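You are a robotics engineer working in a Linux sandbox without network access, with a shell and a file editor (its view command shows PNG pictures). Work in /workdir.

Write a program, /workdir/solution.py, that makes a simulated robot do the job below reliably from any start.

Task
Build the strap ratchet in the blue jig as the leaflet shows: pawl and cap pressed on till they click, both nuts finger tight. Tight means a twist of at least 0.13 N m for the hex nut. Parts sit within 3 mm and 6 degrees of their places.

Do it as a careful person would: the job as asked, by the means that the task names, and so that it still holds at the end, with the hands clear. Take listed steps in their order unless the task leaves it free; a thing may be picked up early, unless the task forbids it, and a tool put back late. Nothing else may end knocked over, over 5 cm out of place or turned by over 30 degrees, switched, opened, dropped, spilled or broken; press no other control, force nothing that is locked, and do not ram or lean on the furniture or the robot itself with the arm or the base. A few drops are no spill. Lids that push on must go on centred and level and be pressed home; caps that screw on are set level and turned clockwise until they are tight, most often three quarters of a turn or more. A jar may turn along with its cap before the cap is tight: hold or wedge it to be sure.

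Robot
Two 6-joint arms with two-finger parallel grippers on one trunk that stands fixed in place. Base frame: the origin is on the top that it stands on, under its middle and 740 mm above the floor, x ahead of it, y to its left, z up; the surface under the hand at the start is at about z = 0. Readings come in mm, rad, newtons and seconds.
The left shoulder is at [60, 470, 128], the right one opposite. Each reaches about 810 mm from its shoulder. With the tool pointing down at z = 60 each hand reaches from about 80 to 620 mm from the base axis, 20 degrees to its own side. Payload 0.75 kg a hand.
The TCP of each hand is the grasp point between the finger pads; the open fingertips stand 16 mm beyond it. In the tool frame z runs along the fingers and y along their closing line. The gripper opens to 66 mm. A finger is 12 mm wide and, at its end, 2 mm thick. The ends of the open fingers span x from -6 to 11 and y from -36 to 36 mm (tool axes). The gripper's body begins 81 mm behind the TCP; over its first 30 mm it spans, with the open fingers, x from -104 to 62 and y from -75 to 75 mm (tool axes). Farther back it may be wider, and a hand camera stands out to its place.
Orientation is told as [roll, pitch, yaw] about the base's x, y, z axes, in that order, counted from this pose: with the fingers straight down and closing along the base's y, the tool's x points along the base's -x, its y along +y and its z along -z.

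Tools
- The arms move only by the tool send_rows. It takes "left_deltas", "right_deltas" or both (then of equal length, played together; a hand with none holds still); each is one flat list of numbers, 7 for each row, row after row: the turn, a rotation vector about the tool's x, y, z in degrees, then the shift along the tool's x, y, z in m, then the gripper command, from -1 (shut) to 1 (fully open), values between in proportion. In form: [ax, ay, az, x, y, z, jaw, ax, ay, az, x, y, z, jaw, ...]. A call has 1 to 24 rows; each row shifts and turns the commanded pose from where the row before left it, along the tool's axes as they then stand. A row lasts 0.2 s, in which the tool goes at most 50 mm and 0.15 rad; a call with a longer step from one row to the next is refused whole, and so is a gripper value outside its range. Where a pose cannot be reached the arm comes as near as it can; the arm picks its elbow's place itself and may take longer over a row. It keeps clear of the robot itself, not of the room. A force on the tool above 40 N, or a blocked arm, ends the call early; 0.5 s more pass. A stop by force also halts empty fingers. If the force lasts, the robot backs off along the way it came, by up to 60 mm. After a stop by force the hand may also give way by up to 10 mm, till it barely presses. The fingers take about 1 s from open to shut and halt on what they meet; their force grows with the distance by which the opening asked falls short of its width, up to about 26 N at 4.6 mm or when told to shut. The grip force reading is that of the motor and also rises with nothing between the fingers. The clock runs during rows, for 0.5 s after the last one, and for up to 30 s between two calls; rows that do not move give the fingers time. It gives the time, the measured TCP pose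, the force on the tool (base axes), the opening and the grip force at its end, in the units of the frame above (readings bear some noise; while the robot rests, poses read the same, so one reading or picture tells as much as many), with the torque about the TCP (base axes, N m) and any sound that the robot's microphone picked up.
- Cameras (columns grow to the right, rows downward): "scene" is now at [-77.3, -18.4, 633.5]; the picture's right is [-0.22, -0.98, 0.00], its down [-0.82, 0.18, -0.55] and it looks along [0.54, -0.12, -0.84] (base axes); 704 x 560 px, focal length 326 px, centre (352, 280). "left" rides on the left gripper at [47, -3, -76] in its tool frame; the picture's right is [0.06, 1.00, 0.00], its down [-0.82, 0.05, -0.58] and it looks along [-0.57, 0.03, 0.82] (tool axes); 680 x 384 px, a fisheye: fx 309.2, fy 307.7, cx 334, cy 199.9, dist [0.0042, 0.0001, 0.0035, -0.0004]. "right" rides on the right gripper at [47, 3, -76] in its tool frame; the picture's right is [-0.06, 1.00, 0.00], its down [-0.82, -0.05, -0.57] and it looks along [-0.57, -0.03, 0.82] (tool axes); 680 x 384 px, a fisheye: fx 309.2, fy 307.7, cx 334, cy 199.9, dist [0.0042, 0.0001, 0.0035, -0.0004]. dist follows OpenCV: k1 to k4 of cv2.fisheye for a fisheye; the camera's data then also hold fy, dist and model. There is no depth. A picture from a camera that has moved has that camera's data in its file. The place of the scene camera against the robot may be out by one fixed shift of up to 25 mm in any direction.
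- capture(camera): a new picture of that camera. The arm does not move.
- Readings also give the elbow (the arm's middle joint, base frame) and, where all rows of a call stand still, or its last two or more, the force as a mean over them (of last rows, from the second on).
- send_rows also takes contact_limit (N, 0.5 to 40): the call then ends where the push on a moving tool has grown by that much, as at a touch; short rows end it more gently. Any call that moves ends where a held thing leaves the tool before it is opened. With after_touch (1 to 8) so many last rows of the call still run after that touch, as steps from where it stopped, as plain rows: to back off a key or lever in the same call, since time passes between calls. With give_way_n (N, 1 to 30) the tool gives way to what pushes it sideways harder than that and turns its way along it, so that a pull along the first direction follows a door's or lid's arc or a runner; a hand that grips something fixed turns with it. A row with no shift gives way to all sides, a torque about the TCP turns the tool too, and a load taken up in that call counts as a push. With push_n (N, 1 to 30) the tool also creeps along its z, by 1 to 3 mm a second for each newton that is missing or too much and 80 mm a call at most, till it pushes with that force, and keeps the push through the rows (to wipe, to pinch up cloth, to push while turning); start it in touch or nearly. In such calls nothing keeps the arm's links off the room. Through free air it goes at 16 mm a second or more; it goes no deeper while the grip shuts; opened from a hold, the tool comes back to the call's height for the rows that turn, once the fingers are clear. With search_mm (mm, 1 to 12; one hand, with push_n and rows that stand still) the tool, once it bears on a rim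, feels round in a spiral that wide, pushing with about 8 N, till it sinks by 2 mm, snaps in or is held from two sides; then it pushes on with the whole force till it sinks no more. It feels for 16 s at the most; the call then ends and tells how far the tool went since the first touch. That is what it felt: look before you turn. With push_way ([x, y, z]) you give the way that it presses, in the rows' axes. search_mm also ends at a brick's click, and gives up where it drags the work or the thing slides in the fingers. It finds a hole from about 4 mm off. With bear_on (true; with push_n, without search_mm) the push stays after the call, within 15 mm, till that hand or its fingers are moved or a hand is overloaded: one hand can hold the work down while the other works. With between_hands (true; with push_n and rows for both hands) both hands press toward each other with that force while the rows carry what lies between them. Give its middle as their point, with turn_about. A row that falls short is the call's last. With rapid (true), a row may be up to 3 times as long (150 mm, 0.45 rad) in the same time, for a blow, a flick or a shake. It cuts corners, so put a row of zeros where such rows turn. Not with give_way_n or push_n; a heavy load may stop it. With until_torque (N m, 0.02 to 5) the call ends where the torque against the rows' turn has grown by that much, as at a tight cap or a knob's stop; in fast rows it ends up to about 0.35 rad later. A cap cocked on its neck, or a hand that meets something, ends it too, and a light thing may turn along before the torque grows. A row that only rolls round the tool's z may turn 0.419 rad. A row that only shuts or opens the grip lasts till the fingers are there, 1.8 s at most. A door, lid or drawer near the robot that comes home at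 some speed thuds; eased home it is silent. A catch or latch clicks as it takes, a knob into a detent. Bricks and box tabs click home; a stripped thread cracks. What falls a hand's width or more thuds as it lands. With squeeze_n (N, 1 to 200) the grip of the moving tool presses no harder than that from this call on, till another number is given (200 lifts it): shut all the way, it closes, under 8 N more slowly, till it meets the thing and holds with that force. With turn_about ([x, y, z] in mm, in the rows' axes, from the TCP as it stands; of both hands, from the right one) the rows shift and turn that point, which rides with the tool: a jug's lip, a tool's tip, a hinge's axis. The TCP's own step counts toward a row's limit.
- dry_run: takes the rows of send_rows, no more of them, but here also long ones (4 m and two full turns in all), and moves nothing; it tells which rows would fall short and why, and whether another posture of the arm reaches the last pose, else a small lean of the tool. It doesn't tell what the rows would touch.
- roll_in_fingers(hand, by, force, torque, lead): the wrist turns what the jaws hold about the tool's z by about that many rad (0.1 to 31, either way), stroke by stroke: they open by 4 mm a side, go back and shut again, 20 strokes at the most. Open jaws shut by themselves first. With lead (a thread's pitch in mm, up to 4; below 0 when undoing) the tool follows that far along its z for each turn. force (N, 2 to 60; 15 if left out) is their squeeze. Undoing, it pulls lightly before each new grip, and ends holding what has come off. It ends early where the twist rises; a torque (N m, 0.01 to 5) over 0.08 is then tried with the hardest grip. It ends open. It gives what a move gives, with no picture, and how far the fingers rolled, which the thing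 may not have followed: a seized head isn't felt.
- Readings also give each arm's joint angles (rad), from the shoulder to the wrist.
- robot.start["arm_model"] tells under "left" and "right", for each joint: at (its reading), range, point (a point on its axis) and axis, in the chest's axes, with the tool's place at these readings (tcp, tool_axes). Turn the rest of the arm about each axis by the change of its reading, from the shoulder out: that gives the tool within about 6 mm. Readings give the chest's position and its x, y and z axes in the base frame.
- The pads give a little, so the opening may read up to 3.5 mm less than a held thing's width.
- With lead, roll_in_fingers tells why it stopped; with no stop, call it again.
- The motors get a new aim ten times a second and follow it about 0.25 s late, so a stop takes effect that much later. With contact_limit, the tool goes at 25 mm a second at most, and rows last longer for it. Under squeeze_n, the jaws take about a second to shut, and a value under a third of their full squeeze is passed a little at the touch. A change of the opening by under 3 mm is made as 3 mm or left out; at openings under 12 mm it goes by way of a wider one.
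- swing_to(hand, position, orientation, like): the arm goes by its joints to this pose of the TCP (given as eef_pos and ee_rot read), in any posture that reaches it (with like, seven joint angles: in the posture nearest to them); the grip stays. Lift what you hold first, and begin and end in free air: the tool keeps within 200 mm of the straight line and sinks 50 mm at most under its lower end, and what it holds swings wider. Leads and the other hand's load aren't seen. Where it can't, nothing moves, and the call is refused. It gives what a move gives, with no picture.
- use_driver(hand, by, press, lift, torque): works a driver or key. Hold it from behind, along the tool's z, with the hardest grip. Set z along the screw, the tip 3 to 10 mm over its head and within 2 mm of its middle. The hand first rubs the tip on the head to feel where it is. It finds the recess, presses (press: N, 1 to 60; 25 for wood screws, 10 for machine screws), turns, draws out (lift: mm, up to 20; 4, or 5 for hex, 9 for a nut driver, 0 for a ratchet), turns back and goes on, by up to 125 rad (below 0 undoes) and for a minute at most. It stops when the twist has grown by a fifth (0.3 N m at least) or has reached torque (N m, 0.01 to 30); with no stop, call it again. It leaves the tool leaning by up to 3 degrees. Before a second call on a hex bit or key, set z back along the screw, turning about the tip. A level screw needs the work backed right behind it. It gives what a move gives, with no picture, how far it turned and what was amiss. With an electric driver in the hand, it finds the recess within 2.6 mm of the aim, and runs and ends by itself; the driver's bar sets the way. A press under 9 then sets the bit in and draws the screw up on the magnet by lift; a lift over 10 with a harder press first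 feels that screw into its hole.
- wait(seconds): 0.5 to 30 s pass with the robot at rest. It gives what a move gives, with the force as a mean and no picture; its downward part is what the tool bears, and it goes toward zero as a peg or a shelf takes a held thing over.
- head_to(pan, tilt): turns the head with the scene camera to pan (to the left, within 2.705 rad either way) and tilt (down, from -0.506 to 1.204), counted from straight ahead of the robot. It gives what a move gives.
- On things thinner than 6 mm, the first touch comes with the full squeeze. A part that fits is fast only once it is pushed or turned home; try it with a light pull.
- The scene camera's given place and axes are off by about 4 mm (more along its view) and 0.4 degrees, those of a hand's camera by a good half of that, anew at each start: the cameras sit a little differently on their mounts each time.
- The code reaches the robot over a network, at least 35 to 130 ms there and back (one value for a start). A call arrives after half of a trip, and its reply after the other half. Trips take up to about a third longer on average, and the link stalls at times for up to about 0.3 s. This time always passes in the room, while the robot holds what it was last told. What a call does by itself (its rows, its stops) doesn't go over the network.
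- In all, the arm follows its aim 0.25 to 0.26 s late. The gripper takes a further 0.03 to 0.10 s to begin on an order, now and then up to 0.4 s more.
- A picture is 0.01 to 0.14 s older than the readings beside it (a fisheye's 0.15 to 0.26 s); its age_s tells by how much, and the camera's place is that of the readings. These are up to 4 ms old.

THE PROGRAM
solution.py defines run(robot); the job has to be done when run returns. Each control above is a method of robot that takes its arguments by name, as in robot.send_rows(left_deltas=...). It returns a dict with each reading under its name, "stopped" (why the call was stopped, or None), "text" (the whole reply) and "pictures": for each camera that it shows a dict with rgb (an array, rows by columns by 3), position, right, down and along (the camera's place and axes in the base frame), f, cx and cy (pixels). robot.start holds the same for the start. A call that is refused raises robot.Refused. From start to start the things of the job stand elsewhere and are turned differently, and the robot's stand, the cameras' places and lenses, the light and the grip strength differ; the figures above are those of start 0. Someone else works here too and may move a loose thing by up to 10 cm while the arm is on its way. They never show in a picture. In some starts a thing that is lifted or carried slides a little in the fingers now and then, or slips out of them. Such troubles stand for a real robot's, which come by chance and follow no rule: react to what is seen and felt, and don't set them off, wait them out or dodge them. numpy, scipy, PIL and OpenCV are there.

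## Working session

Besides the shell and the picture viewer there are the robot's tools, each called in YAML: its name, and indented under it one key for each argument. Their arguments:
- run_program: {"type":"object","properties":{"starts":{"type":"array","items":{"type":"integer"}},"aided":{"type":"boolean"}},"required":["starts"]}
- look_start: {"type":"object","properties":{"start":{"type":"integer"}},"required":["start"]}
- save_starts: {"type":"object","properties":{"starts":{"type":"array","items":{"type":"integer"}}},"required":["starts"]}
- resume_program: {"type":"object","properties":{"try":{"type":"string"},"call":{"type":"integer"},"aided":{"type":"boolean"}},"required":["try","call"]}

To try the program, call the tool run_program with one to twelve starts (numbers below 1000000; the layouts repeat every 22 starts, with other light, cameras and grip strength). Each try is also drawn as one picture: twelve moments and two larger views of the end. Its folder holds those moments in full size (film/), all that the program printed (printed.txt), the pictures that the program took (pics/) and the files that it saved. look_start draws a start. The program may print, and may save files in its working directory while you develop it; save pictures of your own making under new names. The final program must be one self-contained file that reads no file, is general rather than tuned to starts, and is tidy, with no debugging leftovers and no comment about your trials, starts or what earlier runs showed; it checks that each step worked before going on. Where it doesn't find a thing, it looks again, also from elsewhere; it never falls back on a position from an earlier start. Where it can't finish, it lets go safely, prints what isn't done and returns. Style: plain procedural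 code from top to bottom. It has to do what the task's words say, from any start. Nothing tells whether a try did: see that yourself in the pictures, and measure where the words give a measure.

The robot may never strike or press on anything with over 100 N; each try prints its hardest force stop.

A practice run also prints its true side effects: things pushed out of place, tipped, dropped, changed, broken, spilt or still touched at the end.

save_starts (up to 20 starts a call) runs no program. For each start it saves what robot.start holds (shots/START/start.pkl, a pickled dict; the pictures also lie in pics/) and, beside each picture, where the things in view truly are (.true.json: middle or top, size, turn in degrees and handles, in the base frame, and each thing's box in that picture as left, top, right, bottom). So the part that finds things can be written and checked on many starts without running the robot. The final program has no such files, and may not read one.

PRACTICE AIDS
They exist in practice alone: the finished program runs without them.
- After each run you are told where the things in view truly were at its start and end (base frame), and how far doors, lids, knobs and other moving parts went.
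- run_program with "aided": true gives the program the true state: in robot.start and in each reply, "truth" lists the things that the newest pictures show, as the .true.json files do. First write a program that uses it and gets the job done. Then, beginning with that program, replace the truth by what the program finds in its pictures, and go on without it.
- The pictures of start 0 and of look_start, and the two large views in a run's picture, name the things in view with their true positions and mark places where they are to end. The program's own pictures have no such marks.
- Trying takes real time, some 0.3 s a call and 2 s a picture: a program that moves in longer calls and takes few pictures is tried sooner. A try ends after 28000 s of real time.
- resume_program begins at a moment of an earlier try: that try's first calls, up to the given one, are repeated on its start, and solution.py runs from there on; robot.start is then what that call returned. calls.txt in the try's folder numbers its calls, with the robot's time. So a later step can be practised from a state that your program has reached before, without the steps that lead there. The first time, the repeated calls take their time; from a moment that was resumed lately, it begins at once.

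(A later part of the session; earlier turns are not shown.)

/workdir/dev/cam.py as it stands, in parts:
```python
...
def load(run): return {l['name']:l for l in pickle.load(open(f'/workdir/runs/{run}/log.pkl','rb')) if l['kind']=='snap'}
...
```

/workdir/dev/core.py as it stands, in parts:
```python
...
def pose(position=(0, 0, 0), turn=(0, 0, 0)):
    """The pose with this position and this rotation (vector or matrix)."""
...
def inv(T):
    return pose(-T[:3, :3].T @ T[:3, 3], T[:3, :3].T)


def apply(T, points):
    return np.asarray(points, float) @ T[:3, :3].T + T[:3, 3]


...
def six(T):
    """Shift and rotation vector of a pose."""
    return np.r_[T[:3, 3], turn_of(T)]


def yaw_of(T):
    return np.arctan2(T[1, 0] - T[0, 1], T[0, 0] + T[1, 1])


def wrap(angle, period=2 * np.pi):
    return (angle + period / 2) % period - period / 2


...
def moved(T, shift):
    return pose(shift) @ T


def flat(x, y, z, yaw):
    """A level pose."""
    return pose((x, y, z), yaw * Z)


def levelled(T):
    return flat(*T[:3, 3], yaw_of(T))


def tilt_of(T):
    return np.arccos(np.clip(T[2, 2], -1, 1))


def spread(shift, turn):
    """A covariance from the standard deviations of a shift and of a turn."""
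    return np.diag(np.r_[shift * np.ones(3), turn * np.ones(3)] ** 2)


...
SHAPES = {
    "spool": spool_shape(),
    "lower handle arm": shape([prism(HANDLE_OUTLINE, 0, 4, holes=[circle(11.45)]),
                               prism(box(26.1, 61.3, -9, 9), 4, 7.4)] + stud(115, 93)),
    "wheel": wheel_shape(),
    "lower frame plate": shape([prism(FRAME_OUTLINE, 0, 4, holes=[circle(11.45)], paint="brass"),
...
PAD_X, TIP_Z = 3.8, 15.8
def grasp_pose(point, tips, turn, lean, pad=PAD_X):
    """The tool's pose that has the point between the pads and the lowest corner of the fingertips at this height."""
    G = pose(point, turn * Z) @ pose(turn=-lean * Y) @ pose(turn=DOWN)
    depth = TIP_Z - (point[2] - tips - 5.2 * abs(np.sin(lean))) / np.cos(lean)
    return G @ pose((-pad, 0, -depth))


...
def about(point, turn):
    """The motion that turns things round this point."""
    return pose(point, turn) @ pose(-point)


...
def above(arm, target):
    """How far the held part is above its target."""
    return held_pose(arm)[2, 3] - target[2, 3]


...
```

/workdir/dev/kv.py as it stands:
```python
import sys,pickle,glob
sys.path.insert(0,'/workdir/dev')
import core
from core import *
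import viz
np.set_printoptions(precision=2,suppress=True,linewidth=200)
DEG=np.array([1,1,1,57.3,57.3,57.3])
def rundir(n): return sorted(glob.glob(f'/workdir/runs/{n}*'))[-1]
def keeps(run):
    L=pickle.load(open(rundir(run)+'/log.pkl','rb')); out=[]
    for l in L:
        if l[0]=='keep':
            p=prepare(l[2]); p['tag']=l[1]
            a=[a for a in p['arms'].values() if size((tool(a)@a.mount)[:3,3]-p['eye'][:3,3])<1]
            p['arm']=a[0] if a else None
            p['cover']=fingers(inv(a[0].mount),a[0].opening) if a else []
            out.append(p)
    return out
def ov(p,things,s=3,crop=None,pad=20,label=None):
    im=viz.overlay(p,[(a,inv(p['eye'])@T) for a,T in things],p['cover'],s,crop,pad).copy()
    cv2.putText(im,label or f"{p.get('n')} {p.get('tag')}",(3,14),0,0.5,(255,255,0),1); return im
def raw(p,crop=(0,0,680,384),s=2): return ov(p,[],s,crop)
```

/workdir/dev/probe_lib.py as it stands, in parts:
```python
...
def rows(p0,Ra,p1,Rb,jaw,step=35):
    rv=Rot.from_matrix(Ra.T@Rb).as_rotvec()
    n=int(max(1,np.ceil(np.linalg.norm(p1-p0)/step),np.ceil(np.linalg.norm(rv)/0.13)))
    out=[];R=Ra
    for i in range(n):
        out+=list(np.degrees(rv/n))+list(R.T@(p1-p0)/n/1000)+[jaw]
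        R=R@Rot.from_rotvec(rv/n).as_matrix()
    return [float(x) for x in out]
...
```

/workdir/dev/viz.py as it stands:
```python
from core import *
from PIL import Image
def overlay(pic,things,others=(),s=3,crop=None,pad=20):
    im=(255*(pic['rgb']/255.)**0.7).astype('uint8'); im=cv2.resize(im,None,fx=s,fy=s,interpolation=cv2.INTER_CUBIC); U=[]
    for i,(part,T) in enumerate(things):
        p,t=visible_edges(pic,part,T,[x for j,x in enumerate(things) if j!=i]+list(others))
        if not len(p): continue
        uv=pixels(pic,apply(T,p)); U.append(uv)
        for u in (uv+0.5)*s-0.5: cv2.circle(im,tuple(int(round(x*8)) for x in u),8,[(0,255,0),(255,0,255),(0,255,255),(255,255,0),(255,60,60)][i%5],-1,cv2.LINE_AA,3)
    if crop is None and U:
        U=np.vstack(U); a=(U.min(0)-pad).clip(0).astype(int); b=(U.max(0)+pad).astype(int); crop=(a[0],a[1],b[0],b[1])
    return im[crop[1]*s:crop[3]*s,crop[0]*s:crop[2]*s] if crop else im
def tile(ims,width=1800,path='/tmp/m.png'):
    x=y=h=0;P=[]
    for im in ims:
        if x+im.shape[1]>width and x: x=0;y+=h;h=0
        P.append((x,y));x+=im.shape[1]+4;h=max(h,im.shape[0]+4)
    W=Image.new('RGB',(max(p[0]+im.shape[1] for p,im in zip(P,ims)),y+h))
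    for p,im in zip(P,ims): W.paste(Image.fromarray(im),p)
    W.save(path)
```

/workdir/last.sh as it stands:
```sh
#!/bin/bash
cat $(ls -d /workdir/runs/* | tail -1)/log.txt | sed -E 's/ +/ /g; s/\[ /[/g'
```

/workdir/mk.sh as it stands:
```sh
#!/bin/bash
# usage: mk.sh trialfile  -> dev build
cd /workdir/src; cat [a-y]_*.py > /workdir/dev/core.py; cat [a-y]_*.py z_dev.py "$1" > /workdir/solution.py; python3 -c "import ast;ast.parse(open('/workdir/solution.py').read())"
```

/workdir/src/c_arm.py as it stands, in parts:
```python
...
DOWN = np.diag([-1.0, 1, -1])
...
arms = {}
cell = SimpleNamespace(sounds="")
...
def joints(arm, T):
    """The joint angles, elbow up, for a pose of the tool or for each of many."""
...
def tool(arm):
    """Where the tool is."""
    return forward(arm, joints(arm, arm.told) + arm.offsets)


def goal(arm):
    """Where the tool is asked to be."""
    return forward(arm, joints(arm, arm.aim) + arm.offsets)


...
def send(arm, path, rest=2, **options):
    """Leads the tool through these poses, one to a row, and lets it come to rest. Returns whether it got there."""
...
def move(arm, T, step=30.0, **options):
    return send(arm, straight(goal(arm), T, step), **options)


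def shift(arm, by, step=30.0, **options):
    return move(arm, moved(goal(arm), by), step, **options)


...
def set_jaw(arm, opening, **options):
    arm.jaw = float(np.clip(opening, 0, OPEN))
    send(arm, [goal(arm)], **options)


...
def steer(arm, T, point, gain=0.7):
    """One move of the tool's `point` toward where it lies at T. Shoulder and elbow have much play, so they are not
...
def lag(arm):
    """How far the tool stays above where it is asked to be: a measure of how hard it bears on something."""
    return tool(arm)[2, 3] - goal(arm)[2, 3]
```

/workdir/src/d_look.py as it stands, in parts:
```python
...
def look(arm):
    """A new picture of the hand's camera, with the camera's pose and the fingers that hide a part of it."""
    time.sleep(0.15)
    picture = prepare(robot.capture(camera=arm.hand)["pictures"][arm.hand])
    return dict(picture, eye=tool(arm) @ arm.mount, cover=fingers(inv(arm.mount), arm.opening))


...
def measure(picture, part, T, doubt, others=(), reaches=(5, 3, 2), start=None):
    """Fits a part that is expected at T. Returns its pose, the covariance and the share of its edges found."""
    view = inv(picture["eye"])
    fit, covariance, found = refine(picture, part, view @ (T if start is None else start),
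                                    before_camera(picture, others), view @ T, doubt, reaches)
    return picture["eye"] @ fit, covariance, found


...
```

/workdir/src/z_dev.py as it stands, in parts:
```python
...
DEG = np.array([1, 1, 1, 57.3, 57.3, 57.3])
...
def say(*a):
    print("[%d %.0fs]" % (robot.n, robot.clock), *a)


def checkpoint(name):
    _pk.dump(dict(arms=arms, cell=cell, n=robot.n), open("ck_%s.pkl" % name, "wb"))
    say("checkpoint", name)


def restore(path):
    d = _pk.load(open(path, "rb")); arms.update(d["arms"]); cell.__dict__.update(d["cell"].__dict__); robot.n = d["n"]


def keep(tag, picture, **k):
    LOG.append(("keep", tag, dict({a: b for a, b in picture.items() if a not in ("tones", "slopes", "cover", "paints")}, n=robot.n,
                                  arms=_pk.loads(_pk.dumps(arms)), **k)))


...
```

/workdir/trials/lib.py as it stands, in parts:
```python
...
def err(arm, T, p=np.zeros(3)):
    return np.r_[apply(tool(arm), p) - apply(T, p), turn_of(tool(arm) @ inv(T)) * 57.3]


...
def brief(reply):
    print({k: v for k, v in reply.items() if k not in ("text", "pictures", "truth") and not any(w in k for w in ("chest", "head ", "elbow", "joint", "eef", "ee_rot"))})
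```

resume_program:
  try: "030_start17"
  call: 425

```text
start 17: the program ran to its end; ended at 781 s after 28 calls; force stops 3, the hardest at 40 N; side effects: none; picture: runs/032_start17/film.png
truly, at the start (base frame, mm): slotted spool middle [438.0, -43.0, 49.0], turned -127.0 degrees; lower handle arm middle [404.0, 322.0, 67.0], turned -81.0 degrees; toothed wheel middle [350.0, -240.0, 23.0], turned -90.0 degrees; lower frame plate middle [331.0, 306.0, 59.0], turned -81.0 degrees; spacer sleeve middle [260.0, 35.0, 27.0], turned 105.0 degrees; handle grip middle [177.0, -396.0, 35.0], turned -3.0 degrees; upper frame plate middle [257.0, 295.0, 28.0], turned -81.0 degrees; toothed wheel middle [350.0, -340.0, 23.0], turned -90.0 degrees; upper handle arm middle [182.0, 289.0, 23.0], turned -81.0 degrees; locking pawl middle [563.0, -358.0, 7.0], turned 120.0 degrees; spool cap middle [176.0, -323.0, 7.0], turned -126.0 degrees; hex nut middle [265.0, -264.0, 15.0], turned -56.0 degrees; hex nut middle [451.0, 8.0, 6.0], turned 116.0 degrees; plate rest middle [296.0, 304.0, 11.0], turned -81.0 degrees; ratchet parts board middle [350.0, -300.0, 14.0], turned -90.0 degrees; leaflet middle [630.0, -64.0, 133.0], turned -90.0 degrees
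truly, at the end (base frame, mm): slotted spool middle [350.0, -1.0, 65.0], turned -87.0 degrees; lower handle arm middle [349.0, -56.0, 72.0], turned -91.0 degrees; toothed wheel middle [350.0, -1.0, 32.0], turned -91.0 degrees; lower frame plate middle [350.0, 46.0, 72.0], turned -90.0 degrees; spacer sleeve middle [351.0, 98.0, 65.0], turned 67.0 degrees; handle grip middle [349.0, -116.0, 65.0], turned 53.0 degrees; upper frame plate middle [350.0, 46.0, 99.0], turned -90.0 degrees; toothed wheel middle [350.0, -1.0, 98.0], turned -89.0 degrees; upper handle arm middle [350.0, -56.0, 102.0], turned -90.0 degrees; locking pawl middle [351.0, 43.0, 103.0], turned -91.0 degrees; spool cap middle [350.0, -1.0, 113.0], turned 85.0 degrees; hex nut middle [349.0, -116.0, 120.0], turned 96.0 degrees; hex nut middle [451.0, 8.0, 6.0], turned 116.0 degrees; ratchet parts board middle [350.0, -300.0, 14.0], turned -90.0 degrees; leaflet middle [630.0, -64.0, 133.0], turned -90.0 degrees; plate rest middle [296.0, 304.0, 11.0], turned -81.0 degrees
  -1.89 -96.07] pull [0. 0. 0.]
[453 781s] nut 0.0 [ 0.   -0.   19.98  0.   -0.   15.51]
[453 781s] checkpoint rolled12
[453 781s] end wall 159 cpu 3
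```

```bash
cd /workdir && ./last.sh | grep -v "jig found" | cut -c1-700
```

```text
[425 690s] ===== nut right tilt -0 turn 60 [0.89 0.58 1.2 -0. 1.36 0.11]
[427 695s] seen nut found 0.95 [0.86 1.54 1.4 0.04 -0.05 -0.26]
[428 698s] [0.81 2.32 12.71 0.93 -0.47 -0. ] lag 7.1
[429 699s] [-0.13 1.35 4.81 0.41 0.14 -0.46] lag 6.9
[430 700s] [0.14 -0.29 0.02 -0.36 0.39 0.01] lag 6.0
[431 701s] closed 18.0 26.1 [0.26 0.27 -0.49 -0.08 0.17 0.02]
[433 703s] held found 0.85 [0.78 0.11 0.36 0.35 -1.83 0.5 ] sd [0.18 0.22 0.54 0.63 0.7 0.73] w 18.0
[433 703s] checkpoint held_nut
[434 707s] arrived [0.93 -0.1 36.28 0.87 0.3 -0.33] pull [-0.5 0.3 -9.8]
[435 707s] held found 0.64 [0.06 -0. -0.61 0.09 1.06 -0.12] sd [0.17 0.23 0.53 0.56 0.69 0.75] w 18.0
[436 710s] lead 27 [-0.65 0.46 27.1 -0.34 0.56 0.11] pull [-0.4 -0. -9.9]
[437 711s] lead 23 [-0.35 -0.27 21.14 -0.51 -0.2 0.15] pull [-0.1 0.2 -8.7]
[438 711s] held found 0.64 [-0.75 0.13 1.76 0.51 -1.12 -0.73] sd [0.19 0.26 0.56 0.6 0.66 0.74] w 18.0
[439 713s] lead 20 [-1.15 1.49 18.64 0.44 -0.58 0.81] pull [0.7 -1.5 -7.9]
[440 714s] lead 18 [0.58 -0.1 17.63 0.43 -0.37 -0. ] pull [0. -0.7 -8. ]
[441 715s] down [0.78 -0.05 16.83 0.43 -0.37 0. ] pull [-0.2 -0.7 -9.2]
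[442 716s] down [1.19 -0.04 15.03 0.43 -0.37 0. ] pull [-0.6 -0.6 -9.4]
[443 718s] down [0.59 -0.6 12.53 0.49 -0.27 -0.11] pull [0.1 -0.2 -8.9]
[444 719s] down [0.33 -0.18 11.42 0.39 -0.21 -0.11] pull [0.2 -0.7 -9.8]
[445 720s] down [0.33 -0.18 11.32 0.39 -0.21 -0.11] pull [0.2 -0.7 -11.7]
[446 721s] down [0.35 -0.14 11.32 0.49 -0.27 -0.11] pull [0.2 -0.7 -13.7]
[447 721s] held found 0.66 [0.3 -0.11 -0.17 -0.39 -0.19 0.45] sd [0.21 0.23 0.49 0.67 0.74 0.73] w 18.0
[447 721s] end [0.28 -0.41 11.52 0.84 -0.04 -0.57] pull [0.2 -0.7 -13.7]
[447 721s] checkpoint set_nut
 !! 448 roll_in_fingers the arm has no room for the strokes []
{'stopped': 'the arm has no room for the strokes', 'clock': 751.6, 'left_force': [-0.9, -0.2, -0.5], 'left_wrist_torque': [0.02, -0.02, -0.02], 'left_width': 66.0, 'left_gripper_force': 0.0, 'right_force': [-5.2, -4.9, -6.1], 'right_wrist_torque': [0.25, -0.33, 0.04], 'right_width': 18.4, 'right_gripper_force': 15.3, 'stops so far': '3, the hardest at 40 N', 'fingers rolled': 2.496, 'strokes': 5}
[448 752s] rolled [-1.37 -0.8 16.65 -4.83 -3.73 -148.17] pull [0. 0. 0.]
[449 752s] nut 0.2570214514570357 [0.34 -0.35 15.52 0.31 -0.01 50.46]
[449 752s] checkpoint rolled3
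 !! 450 roll_in_fingers the grip shut on nothing []
{'stopped': 'the grip shut on nothing', 'clock': 778.2, 'left_force': [-0.6, -0.4, -0.5], 'left_mean force': [0.07, -0.1, 0.02], 'left_wrist_torque': [0.01, -0.03, 0.0], 'left_width': 66.0, 'left_gripper_force': 0.0, 'right_force': [1.9, 1.0, 0.7], 'right_mean force': [5.43, 6.07, 3.17], 'right_wrist_torque': [-0.12, 0.19, 0.02], 'right_width': 0.0, 'right_gripper_force': 14.2, 'stops so far': '3, the hardest at 40 N', 'fingers rolled': 0.908, 'strokes': 1}
[450 778s] rolled [-2.92 0.71 19.98 -2.76 -1.89 -96.07] pull [0. 0. 0.]
[451 778s] nut 0.0 [0. 0. 19.98 0. -0. 15.51]
[451 778s] checkpoint rolled6
 !! 452 roll_in_fingers the jaws are shut, and hold nothing []
{'stopped': 'the jaws are shut, and hold nothing', 'clock': 780.6, 'left_force': [-0.4, 0.9, 0.2], 'left_mean force': [-0.02, 0.08, 0.03], 'left_wrist_torque': [0.0, 0.01, 0.02], 'left_width': 66.0, 'left_gripper_force': 0.1, 'right_force': [2.2, 0.7, 1.3], 'right_mean force': [1.15, 1.42, 0.74], 'right_wrist_torque': [-0.11, 0.16, 0.04], 'right_width': 0.0, 'right_gripper_force': 13.4, 'stops so far': '3, the hardest at 40 N', 'fingers rolled': 0.0, 'strokes': 0}
[452 781s] rolled [-2.82 0.73 19.98 -2.76 -1.89 -96.07] pull [0. 0. 0.]
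[453 781s] nut 0.0 [0. -0. 19.98 0. -0. 15.51]
[453 781s] checkpoint rolled12
[453 781s] end wall 159 cpu 3
```

```bash
cd /workdir && cat > dev/r10.py <<'EOF'
import sys,pickle
sys.path.insert(0,'/workdir/dev')
from kv import *
L=pickle.load(open(rundir(sys.argv[1])+'/log.pkl','rb'))
prev=None
for l in L:
    if l[0]=='roll_in_fingers':
        print('BEFORE',[x for x in prev[2]['text'].split('\n') if 'right' in x and ('joint' in x or 'eef' in x)])
        print(l[1]); print('\n'.join(x for x in l[2]['text'].split('\n') if 'left' not in x[:5] and 'chest' not in x))
    if l[0]!='keep' and 'clock' in l[2] and 'right_eef_pos' in l[2]: prev=l
K=keeps(sys.argv[1])
viz.tile([raw(p,(200,40,480,260),2) for p in K if p['tag'] in('rolled','hand nut','seen nut')],1750)
EOF
python3 dev/r10.py 032; cat runs/032_start17/calls.txt | tail -8 | cut -c1-200
```

```text
BEFORE ['right_eef_pos: [351.8, -117.3, 134.8]', 'right_joint angles: [0.866, 0.391, 0.0, 1.342, 0.033, 1.447, 0.106]', "right joints allow a turn about the tool's z of: [2.793, -3.142]"]
{'hand': 'right', 'by': 3, 'lead': 1.75, 'torque': 0.2}
clock: 751.6
right_eef_pos: [349.8, -117.8, 140.0]
right_ee_rot: [-0.056, -0.03, -1.824]
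right_force: [-5.2, -4.9, -6.1]
right_wrist_torque: [0.25, -0.33, 0.04]
right_width: 18.4
right_gripper_force: 15.3
right_joint angles: [0.866, 0.391, 0.0, 1.325, 0.038, 1.477, 2.684]
right_elbow: [170.0, -341.0, 383.0]
head pan, tilt: [0.033, 1.11]
stops so far: 3, the hardest at 40 N
fingers rolled: 2.496
strokes: 5
stopped: the arm has no room for the strokes
BEFORE ['right_eef_pos: [349.8, -117.8, 140.0]', 'right_joint angles: [0.866, 0.391, 0.0, 1.325, 0.038, 1.477, 2.684]']
{'hand': 'right', 'by': 6, 'lead': 1.75, 'torque': 0.2}
clock: 778.2
right_eef_pos: [349.1, -116.0, 143.3]
right_ee_rot: [-0.054, 0.029, -0.915]
right_force: [1.9, 1.0, 0.7]
right_mean force: [5.43, 6.07, 3.17]
right_wrist_torque: [-0.12, 0.19, 0.02]
right_width: 0.0
right_gripper_force: 14.2
right_joint angles: [0.867, 0.389, 0.0, 1.316, 0.04, 1.484, 1.777]
right_elbow: [169.0, -340.9, 383.2]
head pan, tilt: [0.033, 1.11]
stops so far: 3, the hardest at 40 N
fingers rolled: 0.908
strokes: 1
stopped: the grip shut on nothing
BEFORE ['right_eef_pos: [349.1, -116.0, 143.3]', 'right_joint angles: [0.867, 0.389, 0.0, 1.316, 0.04, 1.484, 1.777]']
{'hand': 'right', 'by': 12, 'lead': 1.75, 'torque': 0.2}
clock: 780.6
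right_eef_pos: [349.2, -116.0, 143.3]
right_ee_rot: [-0.054, 0.029, -0.915]
right_force: [2.2, 0.7, 1.3]
right_mean force: [1.15, 1.42, 0.74]
right_wrist_torque: [-0.11, 0.16, 0.04]
right_width: 0.0
right_gripper_force: 13.4
right_joint angles: [0.869, 0.389, 0.0, 1.316, 0.04, 1.484, 1.777]
right_elbow: [169.0, -340.9, 383.2]
head pan, tilt: [0.033, 1.11]
stops so far: 3, the hardest at 40 N
fingers rolled: 0.0
strokes: 0
stopped: the jaws are shut, and hold nothing
446 721.3 s send_rows
447 721.6 s capture
448 751.6 s roll_in_fingers
449 751.8 s capture
450 778.2 s roll_in_fingers
451 778.5 s capture
452 780.6 s roll_in_fingers
453 780.9 s capture
```

View /tmp/m.png

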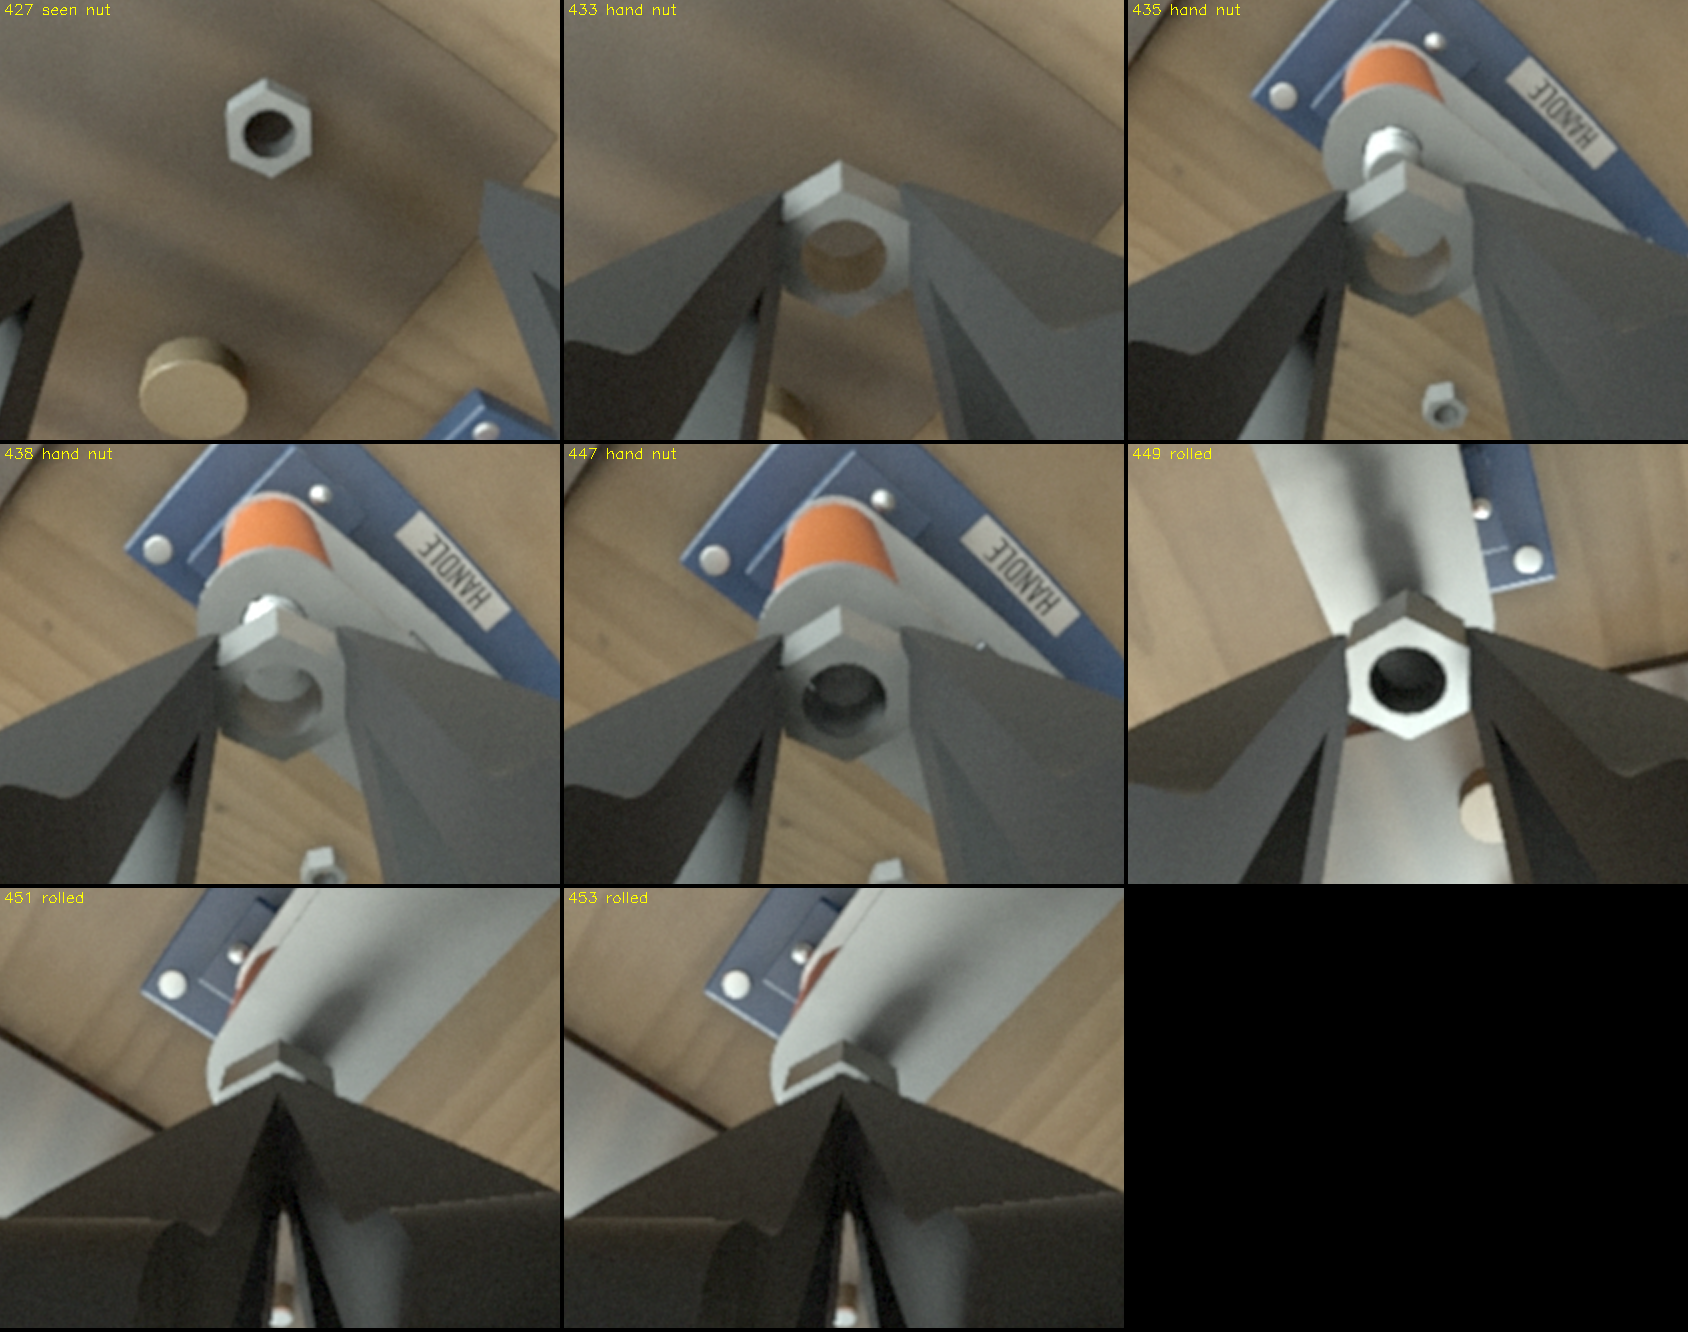

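```bash
cd /workdir
cat > trials/t10.py <<'EOF'


def roll(arm, by, down=0.0, step=0.3, **options):
    n = int(abs(by) / step) + 1
    start = goal(arm)
    return send(arm, [moved(start, -down * k / n * Z) @ pose(turn=by * k / n * Z) for k in range(1, n + 1)], **options)


def tell(arm, target, tag):
    r = cell.reply; h = arm.hand
    say(tag, "tips", apply(inv(target) @ tool(arm), (0, 0, TIP_Z)), "tilt %.1f" % (180 - 57.3 * tilt_of(tool(arm))), "dq", ((joints(arm, arm.told) - joints(arm, arm.aim)) * 1000).round(), "q5 %.2f" % joints(arm, arm.told)[5], "w", arm.opening, r[h + "_gripper_force"], "tq", r[h + "_wrist_torque"][2])


def see_nut(arm, target):
    pic = look(arm); keep("rolled", pic)
    T = tool(arm); P = apply(T, (0, 0, TIP_Z))
    fits = [measure(pic, SHAPES["nut"], flat(*P[:2], P[2] - 3 + z, yaw_of(T @ pose(turn=DOWN)) + a), spread([1, 1, 3], [.02, .02, .3]), [(cell.assembly, cell.jig)]) for a in (0, 0.35, -0.35) for z in (0, -3, 3)]
    F, _, f = max(fits, key=lambda x: x[2]); say("   nut %.2f" % f, six(inv(target) @ F)[:3], "yaw to tool %.1f" % (57.3 * wrap(yaw_of(F) - yaw_of(T @ pose(turn=DOWN)), np.pi / 3)))


def trial():
    restore("/workdir/runs/032_start17/ck_set_nut.pkl")
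    arm = arms["right"]; target = cell.target
    tell(arm, target, "start")
    for k in range(12):
        by = 2.6 - joints(arm, arm.aim)[5]
        tips = apply(inv(target) @ tool(arm), (0, 0, TIP_Z))[2]
        ok = roll(arm, by, min(by * 1.75 / 6.28, max(tips - 3.5, 0)), until_torque=0.2); tell(arm, target, "turned")
        if not ok: break
        set_jaw(arm, 30, rest=0)
        roll(arm, -5 * np.pi / 3, step=0.41); tell(arm, target, "back")
        see_nut(arm, target)
        set_jaw(arm, 0, rest=0)
        checkpoint("stroke%d" % k)
    brief(cell.reply)
    see_nut(arm, target)
    checkpoint("seated")
EOF
cat trials/lib.py trials/t10.py > /tmp/t.py; ./mk.sh /tmp/t.py
```

```text
(no output)
```

resume_program:
  try: "032_start17"
  call: 447

```text
start 17: the program ran to its end; ended at 804 s after 37 calls; force stops 0; side effects: rt arm up is still touched; rt nut1 is still touched; picture: runs/033_start17/film.png
truly, at the start (base frame, mm): slotted spool middle [438.0, -43.0, 49.0], turned -127.0 degrees; lower handle arm middle [404.0, 322.0, 67.0], turned -81.0 degrees; toothed wheel middle [350.0, -240.0, 23.0], turned -90.0 degrees; lower frame plate middle [331.0, 306.0, 59.0], turned -81.0 degrees; spacer sleeve middle [260.0, 35.0, 27.0], turned 105.0 degrees; handle grip middle [177.0, -396.0, 35.0], turned -3.0 degrees; upper frame plate middle [257.0, 295.0, 28.0], turned -81.0 degrees; toothed wheel middle [350.0, -340.0, 23.0], turned -90.0 degrees; upper handle arm middle [182.0, 289.0, 23.0], turned -81.0 degrees; locking pawl middle [563.0, -358.0, 7.0], turned 120.0 degrees; spool cap middle [176.0, -323.0, 7.0], turned -126.0 degrees; hex nut middle [265.0, -264.0, 15.0], turned -56.0 degrees; hex nut middle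 [451.0, 8.0, 6.0], turned 116.0 degrees; plate rest middle [296.0, 304.0, 11.0], turned -81.0 degrees; ratchet parts board middle [350.0, -300.0, 14.0], turned -90.0 degrees; leaflet middle [630.0, -64.0, 133.0], turned -90.0 degrees
truly, at the end (base frame, mm): slotted spool middle [350.0, -1.0, 65.0], turned -88.0 degrees; lower handle arm middle [350.0, -56.0, 73.0], turned -90.0 degrees; toothed wheel middle [350.0, 0.0, 32.0], turned -90.0 degrees; lower frame plate middle [350.0, 46.0, 72.0], turned -90.0 degrees; spacer sleeve middle [351.0, 98.0, 65.0], turned 67.0 degrees; handle grip middle [351.0, -116.0, 65.0], turned 55.0 degrees; upper frame plate middle [351.0, 46.0, 99.0], turned -90.0 degrees; toothed wheel middle [350.0, 0.0, 98.0], turned -89.0 degrees; upper handle arm middle [351.0, -56.0, 102.0], turned -89.0 degrees; locking pawl middle [352.0, 44.0, 103.0], turned -92.0 degrees; spool cap middle [351.0, -1.0, 113.0], turned 81.0 degrees; hex nut middle [351.0, -116.0, 111.0], turned -62.0 degrees; hex nut middle [451.0, 8.0, 6.0], turned 116.0 degrees; ratchet parts board middle [350.0, -300.0, 14.0], turned -90.0 degrees; leaflet middle [630.0, -64.0, 133.0], turned -90.0 degrees; plate rest middle [296.0, 304.0, 11.0], turned -81.0 degrees
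pose is now the measured one'}
[484 804s]    nut 0.58 [-0.07  0.29  0.23] yaw to tool -0.4
[484 804s] checkpoint seated
[484 804s] end wall 279 cpu 2
```

```bash
cd /workdir && ./last.sh | grep -v "jig found\|checkpoint" | cut -c1-500
```

```text
[447 722s] start tips [0.65 0. 14.72] tilt 1.8 dq [-0. -22. -12. 3. 13. -3.] q5 0.11 w 18.0 25.8 tq 0.08
[448 724s] turned tips [1.01 -0.14 13.52] tilt 1.7 dq [-2. -24. -6. 6. 7. -5.] q5 2.60 w 18.2 26.4 tq 0.08
[450 730s] back tips [0.49 0.53 6.49] tilt 2.2 dq [-1. -11. -3. 6. -0. -0.] q5 -2.64 w 30.3 0.0 tq -0.02
[451 730s] nut 0.59 [0.47 -0.12 9.06] yaw to tool 0.0
[453 736s] turned tips [0.07 0.5 5.19] tilt 2.2 dq [0. -11. -4. 7. 2. -3.] q5 2.60 w 18.2 25.2 tq 0.05
[455 742s] back tips [0.34 -0.07 3.39] tilt 2.2 dq [-0. -11. 2. 5. -4. 4.] q5 -2.63 w 30.3 0.0 tq -0.03
[456 742s] nut 0.39 [0.03 0.6 1.33] yaw to tool -19.7
[458 748s] turned tips [-0.68 0.02 2.48] tilt 2.4 dq [1. -9. 1. 6. -2. -5.] q5 2.60 w 18.2 25.5 tq 0.06
[460 753s] back tips [-0.56 -0.82 2.37] tilt 2.5 dq [1. -9. 3. 6. 0. 6.] q5 -2.63 w 30.3 0.0 tq 0.01
[461 753s] nut 0.40 [-0.47 -0.66 -4.46] yaw to tool 15.6
[463 759s] turned tips [-0.24 -0.08 1.27] tilt 2.5 dq [1. -7. 3. 6. -4. -4.] q5 2.60 w 18.2 25.8 tq 0.03
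[465 764s] back tips [0.22 -0.51 1.38] tilt 2.4 dq [1. -7. 2. 3. -2. 5.] q5 -2.63 w 30.3 0.0 tq -0.04
[466 764s] nut 0.39 [1.04 -0.28 -5.16] yaw to tool 5.7
[468 770s] turned tips [-0.18 -0.32 0.77] tilt 2.5 dq [1. -5. 2. 4. -2. -3.] q5 2.60 w 18.2 26.4 tq 0.08
[470 775s] back tips [0.39 -1.76 1.16] tilt 2.8 dq [-2. -7. 3. 6. 2. 5.] q5 -2.63 w 30.3 0.1 tq 0.04
[471 775s] nut 0.91 [0.91 -0.08 4.38] yaw to tool 1.0
[473 781s] turned tips [-0.1 -0.73 1.06] tilt 2.7 dq [-0. -5. 1. 5. 1. -1.] q5 2.60 w 18.2 26.4 tq 0.1
[475 786s] back tips [0.56 -0.29 0.98] tilt 2.4 dq [-1. -6. 3. 5. -4. 6.] q5 -2.63 w 30.3 0.1 tq -0.04
[476 786s] nut 0.95 [-0.49 0.08 3.37] yaw to tool 0.8
[478 794s] turned tips [-1.12 0.83 0.87] tilt 2.4 dq [3. -5. 2. 6. -5. -7.] q5 2.59 w 18.2 26.2 tq 0.08
[480 798s] back tips [0.49 -0.51 0.87] tilt 2.5 dq [-2. -6. 3. 7. -4. 9.] q5 -2.63 w 30.3 0.1 tq -0.01
[481 798s] nut 0.93 [-0.23 -0.21 1.32] yaw to tool 2.0
 !! 483 send_rows stopped in row 15 (right hand): the torque grew by the amount asked; the commanded pose is now the measured one []
[483 804s] turned tips [-0.5 0.26 0.48] tilt 2.3 dq [0. 0. 0. 0. 0. 0.] q5 1.44 w 18.4 25.7 tq -0.24
{'stopped': 'stopped in row 15 (right hand): the torque grew by the amount asked; the commanded pose is now the measured one', 'clock': 804.1, 'left_force': [0.3, -0.3, 0.3], 'left_wrist_torque': [0.0, 0.04, -0.01], 'left_width': 66.0, 'left_gripper_force': 0.0, 'right_force': [2.5, 2.3, 0.3], 'right_wrist_torque': [-0.14, 0.07, -0.24], 'right_width': 18.4, 'right_gripper_force': 25.7, 'stops so far': '3, the hardest at 40 N', 'stopped in row 15 (right hand)': 'the torque grew by the amount aske
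[484 804s] nut 0.58 [-0.07 0.29 0.23] yaw to tool -0.4
[484 804s] end wall 279 cpu 2
```

```bash
cd /workdir
python3 - <<'EOF'
p='/workdir/trials/t10.py'; s=open(p).read()
s=s[:s.index('def see_nut')]+'''def see_nut(arm, target, height):
    pic = look(arm); keep("rolled", pic)
    yaw = yaw_of(tool(arm) @ pose(turn=DOWN))
    F, _, f = measure(pic, SHAPES["nut"], flat(*target[:2, 3], target[2, 3] + height, yaw), spread([1, 1, 1.5], [.02, .02, .1]), [(cell.assembly, cell.jig)], (7, 5, 3, 2))
    say("   nut %.2f" % f, six(inv(target) @ F)[:3], "expected %.1f" % height, "yaw to tool %.1f" % (57.3 * wrap(yaw_of(F) - yaw, np.pi / 3)))
    return F[2, 3] - target[2, 3] if f > 0.7 else height


def trial():
    restore("/workdir/runs/032_start17/ck_set_nut.pkl")
    arm = arms["right"]; target = cell.target
    height = above(arm, target)
    tell(arm, target, "start")
    shift(arm, (lag(arm) - 3) * Z); tell(arm, target, "unloaded")
    for k in range(12):
        by = 2.6 - joints(arm, arm.aim)[5]
        height -= by * 1.75 / 6.28
        tips = apply(inv(target) @ tool(arm), (0, 0, TIP_Z))[2]
        ok = roll(arm, by, np.clip(tips - max(height, 0) - 4.5, 0, 2), until_torque=0.15); tell(arm, target, "turned")
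        if not ok: break
        set_jaw(arm, 30, rest=0)
        roll(arm, -5 * np.pi / 3, step=0.41); tell(arm, target, "back")
        height = see_nut(arm, target, height)
        set_jaw(arm, 0, rest=0)
    checkpoint("seated")
    for k in range(16):
        roll(arm, 0.025); tell(arm, target, "ramp")
    checkpoint("ramped")
    for k in range(12):
        roll(arm, -0.025); tell(arm, target, "undo")
'''
open(p,'w').write(s)
EOF
cat trials/lib.py trials/t10.py > /tmp/t.py; ./mk.sh /tmp/t.py
```

```text
(no output)
```

resume_program:
  try: "032_start17"
  call: 447

```text
start 17: the program ran to its end; ended at 848 s after 70 calls; force stops 0; side effects: none; picture: runs/034_start17/film.png
truly, at the start (base frame, mm): slotted spool middle [438.0, -43.0, 49.0], turned -127.0 degrees; lower handle arm middle [404.0, 322.0, 67.0], turned -81.0 degrees; toothed wheel middle [350.0, -240.0, 23.0], turned -90.0 degrees; lower frame plate middle [331.0, 306.0, 59.0], turned -81.0 degrees; spacer sleeve middle [260.0, 35.0, 27.0], turned 105.0 degrees; handle grip middle [177.0, -396.0, 35.0], turned -3.0 degrees; upper frame plate middle [257.0, 295.0, 28.0], turned -81.0 degrees; toothed wheel middle [350.0, -340.0, 23.0], turned -90.0 degrees; upper handle arm middle [182.0, 289.0, 23.0], turned -81.0 degrees; locking pawl middle [563.0, -358.0, 7.0], turned 120.0 degrees; spool cap middle [176.0, -323.0, 7.0], turned -126.0 degrees; hex nut middle [265.0, -264.0, 15.0], turned -56.0 degrees; hex nut middle [451.0, 8.0, 6.0], turned 116.0 degrees; plate rest middle [296.0, 304.0, 11.0], turned -81.0 degrees; ratchet parts board middle [350.0, -300.0, 14.0], turned -90.0 degrees; leaflet middle [630.0, -64.0, 133.0], turned -90.0 degrees
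truly, at the end (base frame, mm): slotted spool middle [350.0, 1.0, 65.0], turned -89.0 degrees; lower handle arm middle [349.0, -54.0, 72.0], turned -91.0 degrees; lower frame plate middle [350.0, 47.0, 72.0], turned -91.0 degrees; spacer sleeve middle [351.0, 99.0, 65.0], turned 67.0 degrees; handle grip middle [349.0, -114.0, 65.0], turned 54.0 degrees; upper frame plate middle [350.0, 47.0, 99.0], turned -90.0 degrees; toothed wheel middle [350.0, 1.0, 98.0], turned -89.0 degrees; upper handle arm middle [350.0, -54.0, 102.0], turned -90.0 degrees; locking pawl middle [352.0, 45.0, 103.0], turned -92.0 degrees; spool cap middle [350.0, 1.0, 113.0], turned 81.0 degrees; hex nut middle [349.0, -114.0, 110.0], turned 158.0 degrees; hex nut middle [451.0, 8.0, 6.0], turned 116.0 degrees; ratchet parts board middle [350.0, -300.0, 14.0], turned -90.0 degrees; leaflet middle [630.0, -64.0, 133.0], turned -90.0 degrees; plate rest middle [296.0, 304.0, 11.0], turned -81.0 degrees
19.0 tq 0.0
[517 848s] undo tips [ 9.74 -7.54  5.2 ] tilt 2.5 dq [-0. -0.  1.  0. -1. -1.] q5 -1.25 w 0.0 19.5 tq -0.03
[517 848s] end wall 342 cpu 1
```

```bash
cd /workdir && ./last.sh | grep -v "jig found\|checkpoint" | cut -c1-200
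```

```text
[447 722s] start tips [0.65 0. 14.72] tilt 1.8 dq [-0. -22. -12. 3. 13. -3.] q5 0.11 w 18.0 25.8 tq 0.08
[448 723s] unloaded tips [-0.25 -0.68 14.51] tilt 2.0 dq [-0. -16. 16. 6. -17. -4.] q5 0.11 w 18.0 25.9 tq -0.02
[449 726s] turned tips [-0.41 -0.81 16.48] tilt 2.4 dq [-0. -13. 4. 7. -1. -6.] q5 2.59 w 18.0 25.5 tq -0.02
[451 731s] back tips [-0.17 -1.3 16.38] tilt 2.4 dq [-0. -12. 3. 5. 0. 3.] q5 -2.63 w 30.1 0.0 tq -0.05
[452 731s] nut 0.93 [-0.21 -0.5 11.24] expected 10.8 yaw to tool 0.5
[454 737s] turned tips [0.24 -0.54 14.88] tilt 2.4 dq [-1. -10. -1. 6. 2. -6.] q5 2.59 w 18.2 25.7 tq 0.06
[456 743s] back tips [0.18 -0.46 13.69] tilt 2.2 dq [1. -11. 4. 2. -4. 5.] q5 -2.63 w 30.3 0.2 tq -0.06
[457 743s] nut 0.80 [0.12 -0.31 9.56] expected 9.8 yaw to tool 0.7
[459 749s] turned tips [0.06 -0.19 12.58] tilt 2.3 dq [1. -9. 1. 4. -2. -6.] q5 2.59 w 18.4 25.9 tq 0.05
[461 754s] back tips [0.28 -0.9 12.19] tilt 2.3 dq [1. -10. 4. 2. -2. 2.] q5 -2.63 w 30.3 0.1 tq -0.03
[462 754s] nut 0.84 [0.12 -0.23 8.15] expected 8.1 yaw to tool 0.1
[464 760s] turned tips [-0.11 -0.34 10.88] tilt 2.3 dq [1. -9. 4. 4. -5. -2.] q5 2.60 w 18.2 25.9 tq 0.06
[466 766s] back tips [-0.19 -0.45 10.49] tilt 2.3 dq [0. -10. 6. 5. -7. 1.] q5 -2.64 w 30.3 0.0 tq -0.03
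[467 766s] nut 0.87 [-0.01 -0.47 6.63] expected 6.7 yaw to tool -0.1
[469 772s] turned tips [-0.39 -0.12 9.48] tilt 2.4 dq [2. -8. 4. 4. -5. -1.] q5 2.60 w 18.2 26.3 tq 0.02
[471 777s] back tips [-0.27 -0.62 9.18] tilt 2.4 dq [1. -8. 6. 5. -5. 6.] q5 -2.63 w 30.3 0.1 tq -0.02
[472 777s] nut 0.91 [-0.39 -0.41 5.05] expected 5.2 yaw to tool 0.5
[474 783s] turned tips [-0.04 0.01 8.28] tilt 2.4 dq [-0. -8. 4. 7. -6. -4.] q5 2.60 w 18.4 25.4 tq 0.06
[476 789s] back tips [0.02 -0.53 7.98] tilt 2.4 dq [-0. -8. 5. 5. -6. 1.] q5 -2.64 w 30.3 0.1 tq 0.04
[477 789s] nut 0.87 [0.05 -0.27 3.65] expected 3.6 yaw to tool 0.1
[479 794s] turned tips [0.05 -0.3 6.88] tilt 2.4 dq [-0. -8. 5. 6. -6. -2.] q5 2.60 w 18.2 25.5 tq -0.01
[481 800s] back tips [-0.04 -0.22 6.68] tilt 2.3 dq [1. -8. 6. 4. -8. 11.] q5 -2.63 w 30.3 0.0 tq -0.01
[482 800s] nut 0.92 [0.27 -0.16 2.39] expected 2.2 yaw to tool 0.6
[484 806s] turned tips [-0.11 -0. 5.59] tilt 2.3 dq [0. -9. 7. 5. -9. -5.] q5 2.59 w 18.2 26.0 tq 0.05
[486 810s] back tips [-0.12 -1.12 4.38] tilt 2.4 dq [0. -9. 10. 4. -9. 3.] q5 -2.63 w 30.3 0.1 tq 0.01
[487 810s] nut 0.75 [0.21 -0.43 0.37] expected 0.9 yaw to tool 0.7
 !! 489 send_rows stopped in row 7 (right hand): the torque grew by the amount asked; the commanded pose is now the measured one []
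[489 814s] turned tips [1.78 -1.5 4.19] tilt 2.3 dq [0. 0. 0. 0. 0. 0.] q5 -1.33 w 18.5 25.6 tq -0.11
[490 815s] ramp tips [1.48 -1.5 4.09] tilt 2.3 dq [1. -0. 0. -1. 0. -32.] q5 -1.33 w 18.4 26.0 tq 0.12
[491 816s] ramp tips [0.93 -1.54 4.08] tilt 2.4 dq [1. -0. 1. 1. 1. -36.] q5 -1.31 w 18.4 26.2 tq 0.24
[492 818s] ramp tips [0.83 -1.48 3.98] tilt 2.4 dq [2. 0. 1. -1. 1. -39.] q5 -1.29 w 18.4 25.9 tq 0.25
[493 819s] ramp tips [0.74 -1.5 3.99] tilt 2.3 dq [3. -0. 1. -1. 0. -37.] q5 -1.26 w 18.4 25.6 tq 0.32
[494 820s] ramp tips [0.9 -1.57 3.99] tilt 2.3 dq [3. -1. 2. -3. -1. -35.] q5 -1.24 w 18.5 26.0 tq 0.29
[495 821s] ramp tips [0.8 -1.71 4.08] tilt 2.4 dq [2. -1. 1. -1. 1. -45.] q5 -1.22 w 18.5 25.9 tq 0.27
[496 822s] ramp tips [1.11 -1.82 4.18] tilt 2.5 dq [1. 0. -0. 1. 3. -39.] q5 -1.19 w 18.5 26.0 tq 0.28
[497 824s] ramp tips [1.5 -1.93 4.19] tilt 2.3 dq [1. -1. 1. -2. 1. -33.] q5 -1.16 w 18.7 25.9 tq 0.25
[498 825s] ramp tips [1.68 -2.12 4.59] tilt 2.3 dq [2. -0. -1. -4. 4. -34.] q5 -1.14 w 18.7 25.9 tq 0.21
[499 826s] ramp tips [1.75 -2.18 4.58] tilt 2.4 dq [-0. -0. -1. -1. 4. -44.] q5 -1.12 w 18.9 26.0 tq 0.23
[500 827s] ramp tips [2.08 -2.43 4.59] tilt 2.3 dq [1. -1. 0. -5. 3. -33.] q5 -1.09 w 18.9 25.5 tq 0.27
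[501 828s] ramp tips [2.53 -2.7 4.68] tilt 2.4 dq [-2. -1. -1. -2. 5. -26.] q5 -1.05 w 18.2 25.6 tq 0.06
[502 830s] ramp tips [2.7 -2.89 4.58] tilt 2.4 dq [-2. -0. -1. -3. 5. -31.] q5 -1.03 w 18.0 26.2 tq 0.18
[503 831s] ramp tips [2.91 -3.26 4.28] tilt 2.5 dq [-2. -1. 1. -4. 5. -33.] q5 -1.01 w 18.0 26.3 tq 0.18
[504 832s] ramp tips [5.98 -5.07 4.39] tilt 2.4 dq [-7. -1. 1. -9. 6. -22.] q5 -0.97 w 15.3 26.5 tq 0.12
[505 833s] ramp tips [5.48 -5.26 4.49] tilt 2.6 dq [-6. 0. -1. -10. 10. -25.] q5 -0.95 w 15.0 25.8 tq 0.09
[506 835s] undo tips [5.48 -5.24 4.59] tilt 2.6 dq [-7. -0. -1. -9. 10. -17.] q5 -0.97 w 15.0 25.8 tq -0.05
[507 836s] undo tips [5.58 -5.32 4.68] tilt 2.7 dq [-7. 0. -2. -8. 11. -16.] q5 -0.99 w 14.8 25.9 tq -0.04
[508 837s] undo tips [5.7 -5.38 4.68] tilt 2.6 dq [-8. -0. -1. -7. 11. -13.] q5 -1.02 w 14.6 25.7 tq -0.03
[509 838s] undo tips [5.86 -5.55 4.58] tilt 2.6 dq [-8. -0. -1. -8. 10. -7.] q5 -1.03 w 14.6 25.7 tq -0.11
[510 839s] undo tips [5.98 -5.61 4.58] tilt 2.6 dq [-9. -1. -0. -8. 10. -10.] q5 -1.06 w 14.5 25.9 tq -0.07
[511 841s] undo tips [5.86 -5.54 4.48] tilt 2.6 dq [-8. -1. 0. -7. 9. -13.] q5 -1.09 w 14.5 26.3 tq -0.11
[512 842s] undo tips [6.3 -5.62 4.48] tilt 2.6 dq [-9. -0. -0. -7. 9. -20.] q5 -1.12 w 13.8 26.5 tq 0.02
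[513 843s] undo tips [6.43 -5.69 4.48] tilt 2.6 dq [-9. -0. -0. -8. 9. -14.] q5 -1.14 w 13.6 26.2 tq -0.09
[514 844s] undo tips [6.7 -6.26 4.69] tilt 2.6 dq [-10. -2. 1. -9. 9. -6.] q5 -1.16 w 13.8 26.3 tq -0.11
[515 846s] undo tips [6.81 -6.24 4.69] tilt 2.6 dq [-10. -1. 0. -10. 10. 5.] q5 -1.17 w 13.6 25.7 tq -0.24
 !! 516 send_rows stopped in row 3 (right hand): the held thing left the tool; the commanded pose is now the measured one []
[516 847s] undo tips [9.62 -7.48 5.3 ] tilt 2.6 dq [0. 0. 0. 0. 0. 0.] q5 -1.22 w 0.0 19.0 tq 0.0
[517 848s] undo tips [9.74 -7.54 5.2 ] tilt 2.5 dq [-0. -0. 1. 0. -1. -1.] q5 -1.25 w 0.0 19.5 tq -0.03
[517 848s] end wall 342 cpu 1
```

```bash
cd /workdir
python3 - <<'EOF'
p='/workdir/trials/t10.py'; s=open(p).read()
s=s[:s.index('def trial')]+'''def trial():
    restore("/workdir/runs/034_start17/ck_seated.pkl")
    arm = arms["right"]; target = cell.target
    set_jaw(arm, 30)
    pic = look(arm); keep("rolled", pic)
    yaw = yaw_of(tool(arm) @ pose(turn=DOWN))
    fits = [measure(pic, SHAPES["nut"], flat(*target[:3, 3], yaw + a), spread([1, 1, 1], [.02, .02, .2]), [(cell.assembly, cell.jig)], (7, 5, 3, 2)) for a in (0, 0.3, -0.3)]
    F, _, f = max(fits, key=lambda x: x[2]); say("nut", f, six(inv(target) @ F)[:3], 57.3 * (yaw_of(F) - yaw))
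    T = levelled(F) @ grasp_pose((0, 0, 7), 4, 0, 0); p = np.array([PAD_X, 0, 12])
    for _ in range(3):
        steer(arm, moved(T, (tool(arm) - T)[2, 3] * Z), p); say(err(arm, T, p))
    set_jaw(arm, 0); tell(arm, target, "shut")
    for k in range(16):
        move(arm, goal(arm) @ about(PAD_X * X, 0.025 * Z)); tell(arm, target, "ramp")
    set_jaw(arm, 30); tell(arm, target, "open")
    pic = look(arm); keep("rolled", pic)
    F2, _, f = measure(pic, SHAPES["nut"], F @ pose(turn=-0.1 * Z), spread([1, 1, 1], [.02, .02, .2]), [(cell.assembly, cell.jig)], (7, 5, 3, 2))
    say("nut", f, six(inv(F) @ F2) * DEG)
'''
open('/workdir/trials/t11.py','w').write(s)
EOF
cat trials/lib.py trials/t11.py > /tmp/t.py; ./mk.sh /tmp/t.py
```

```text
(no output)
```

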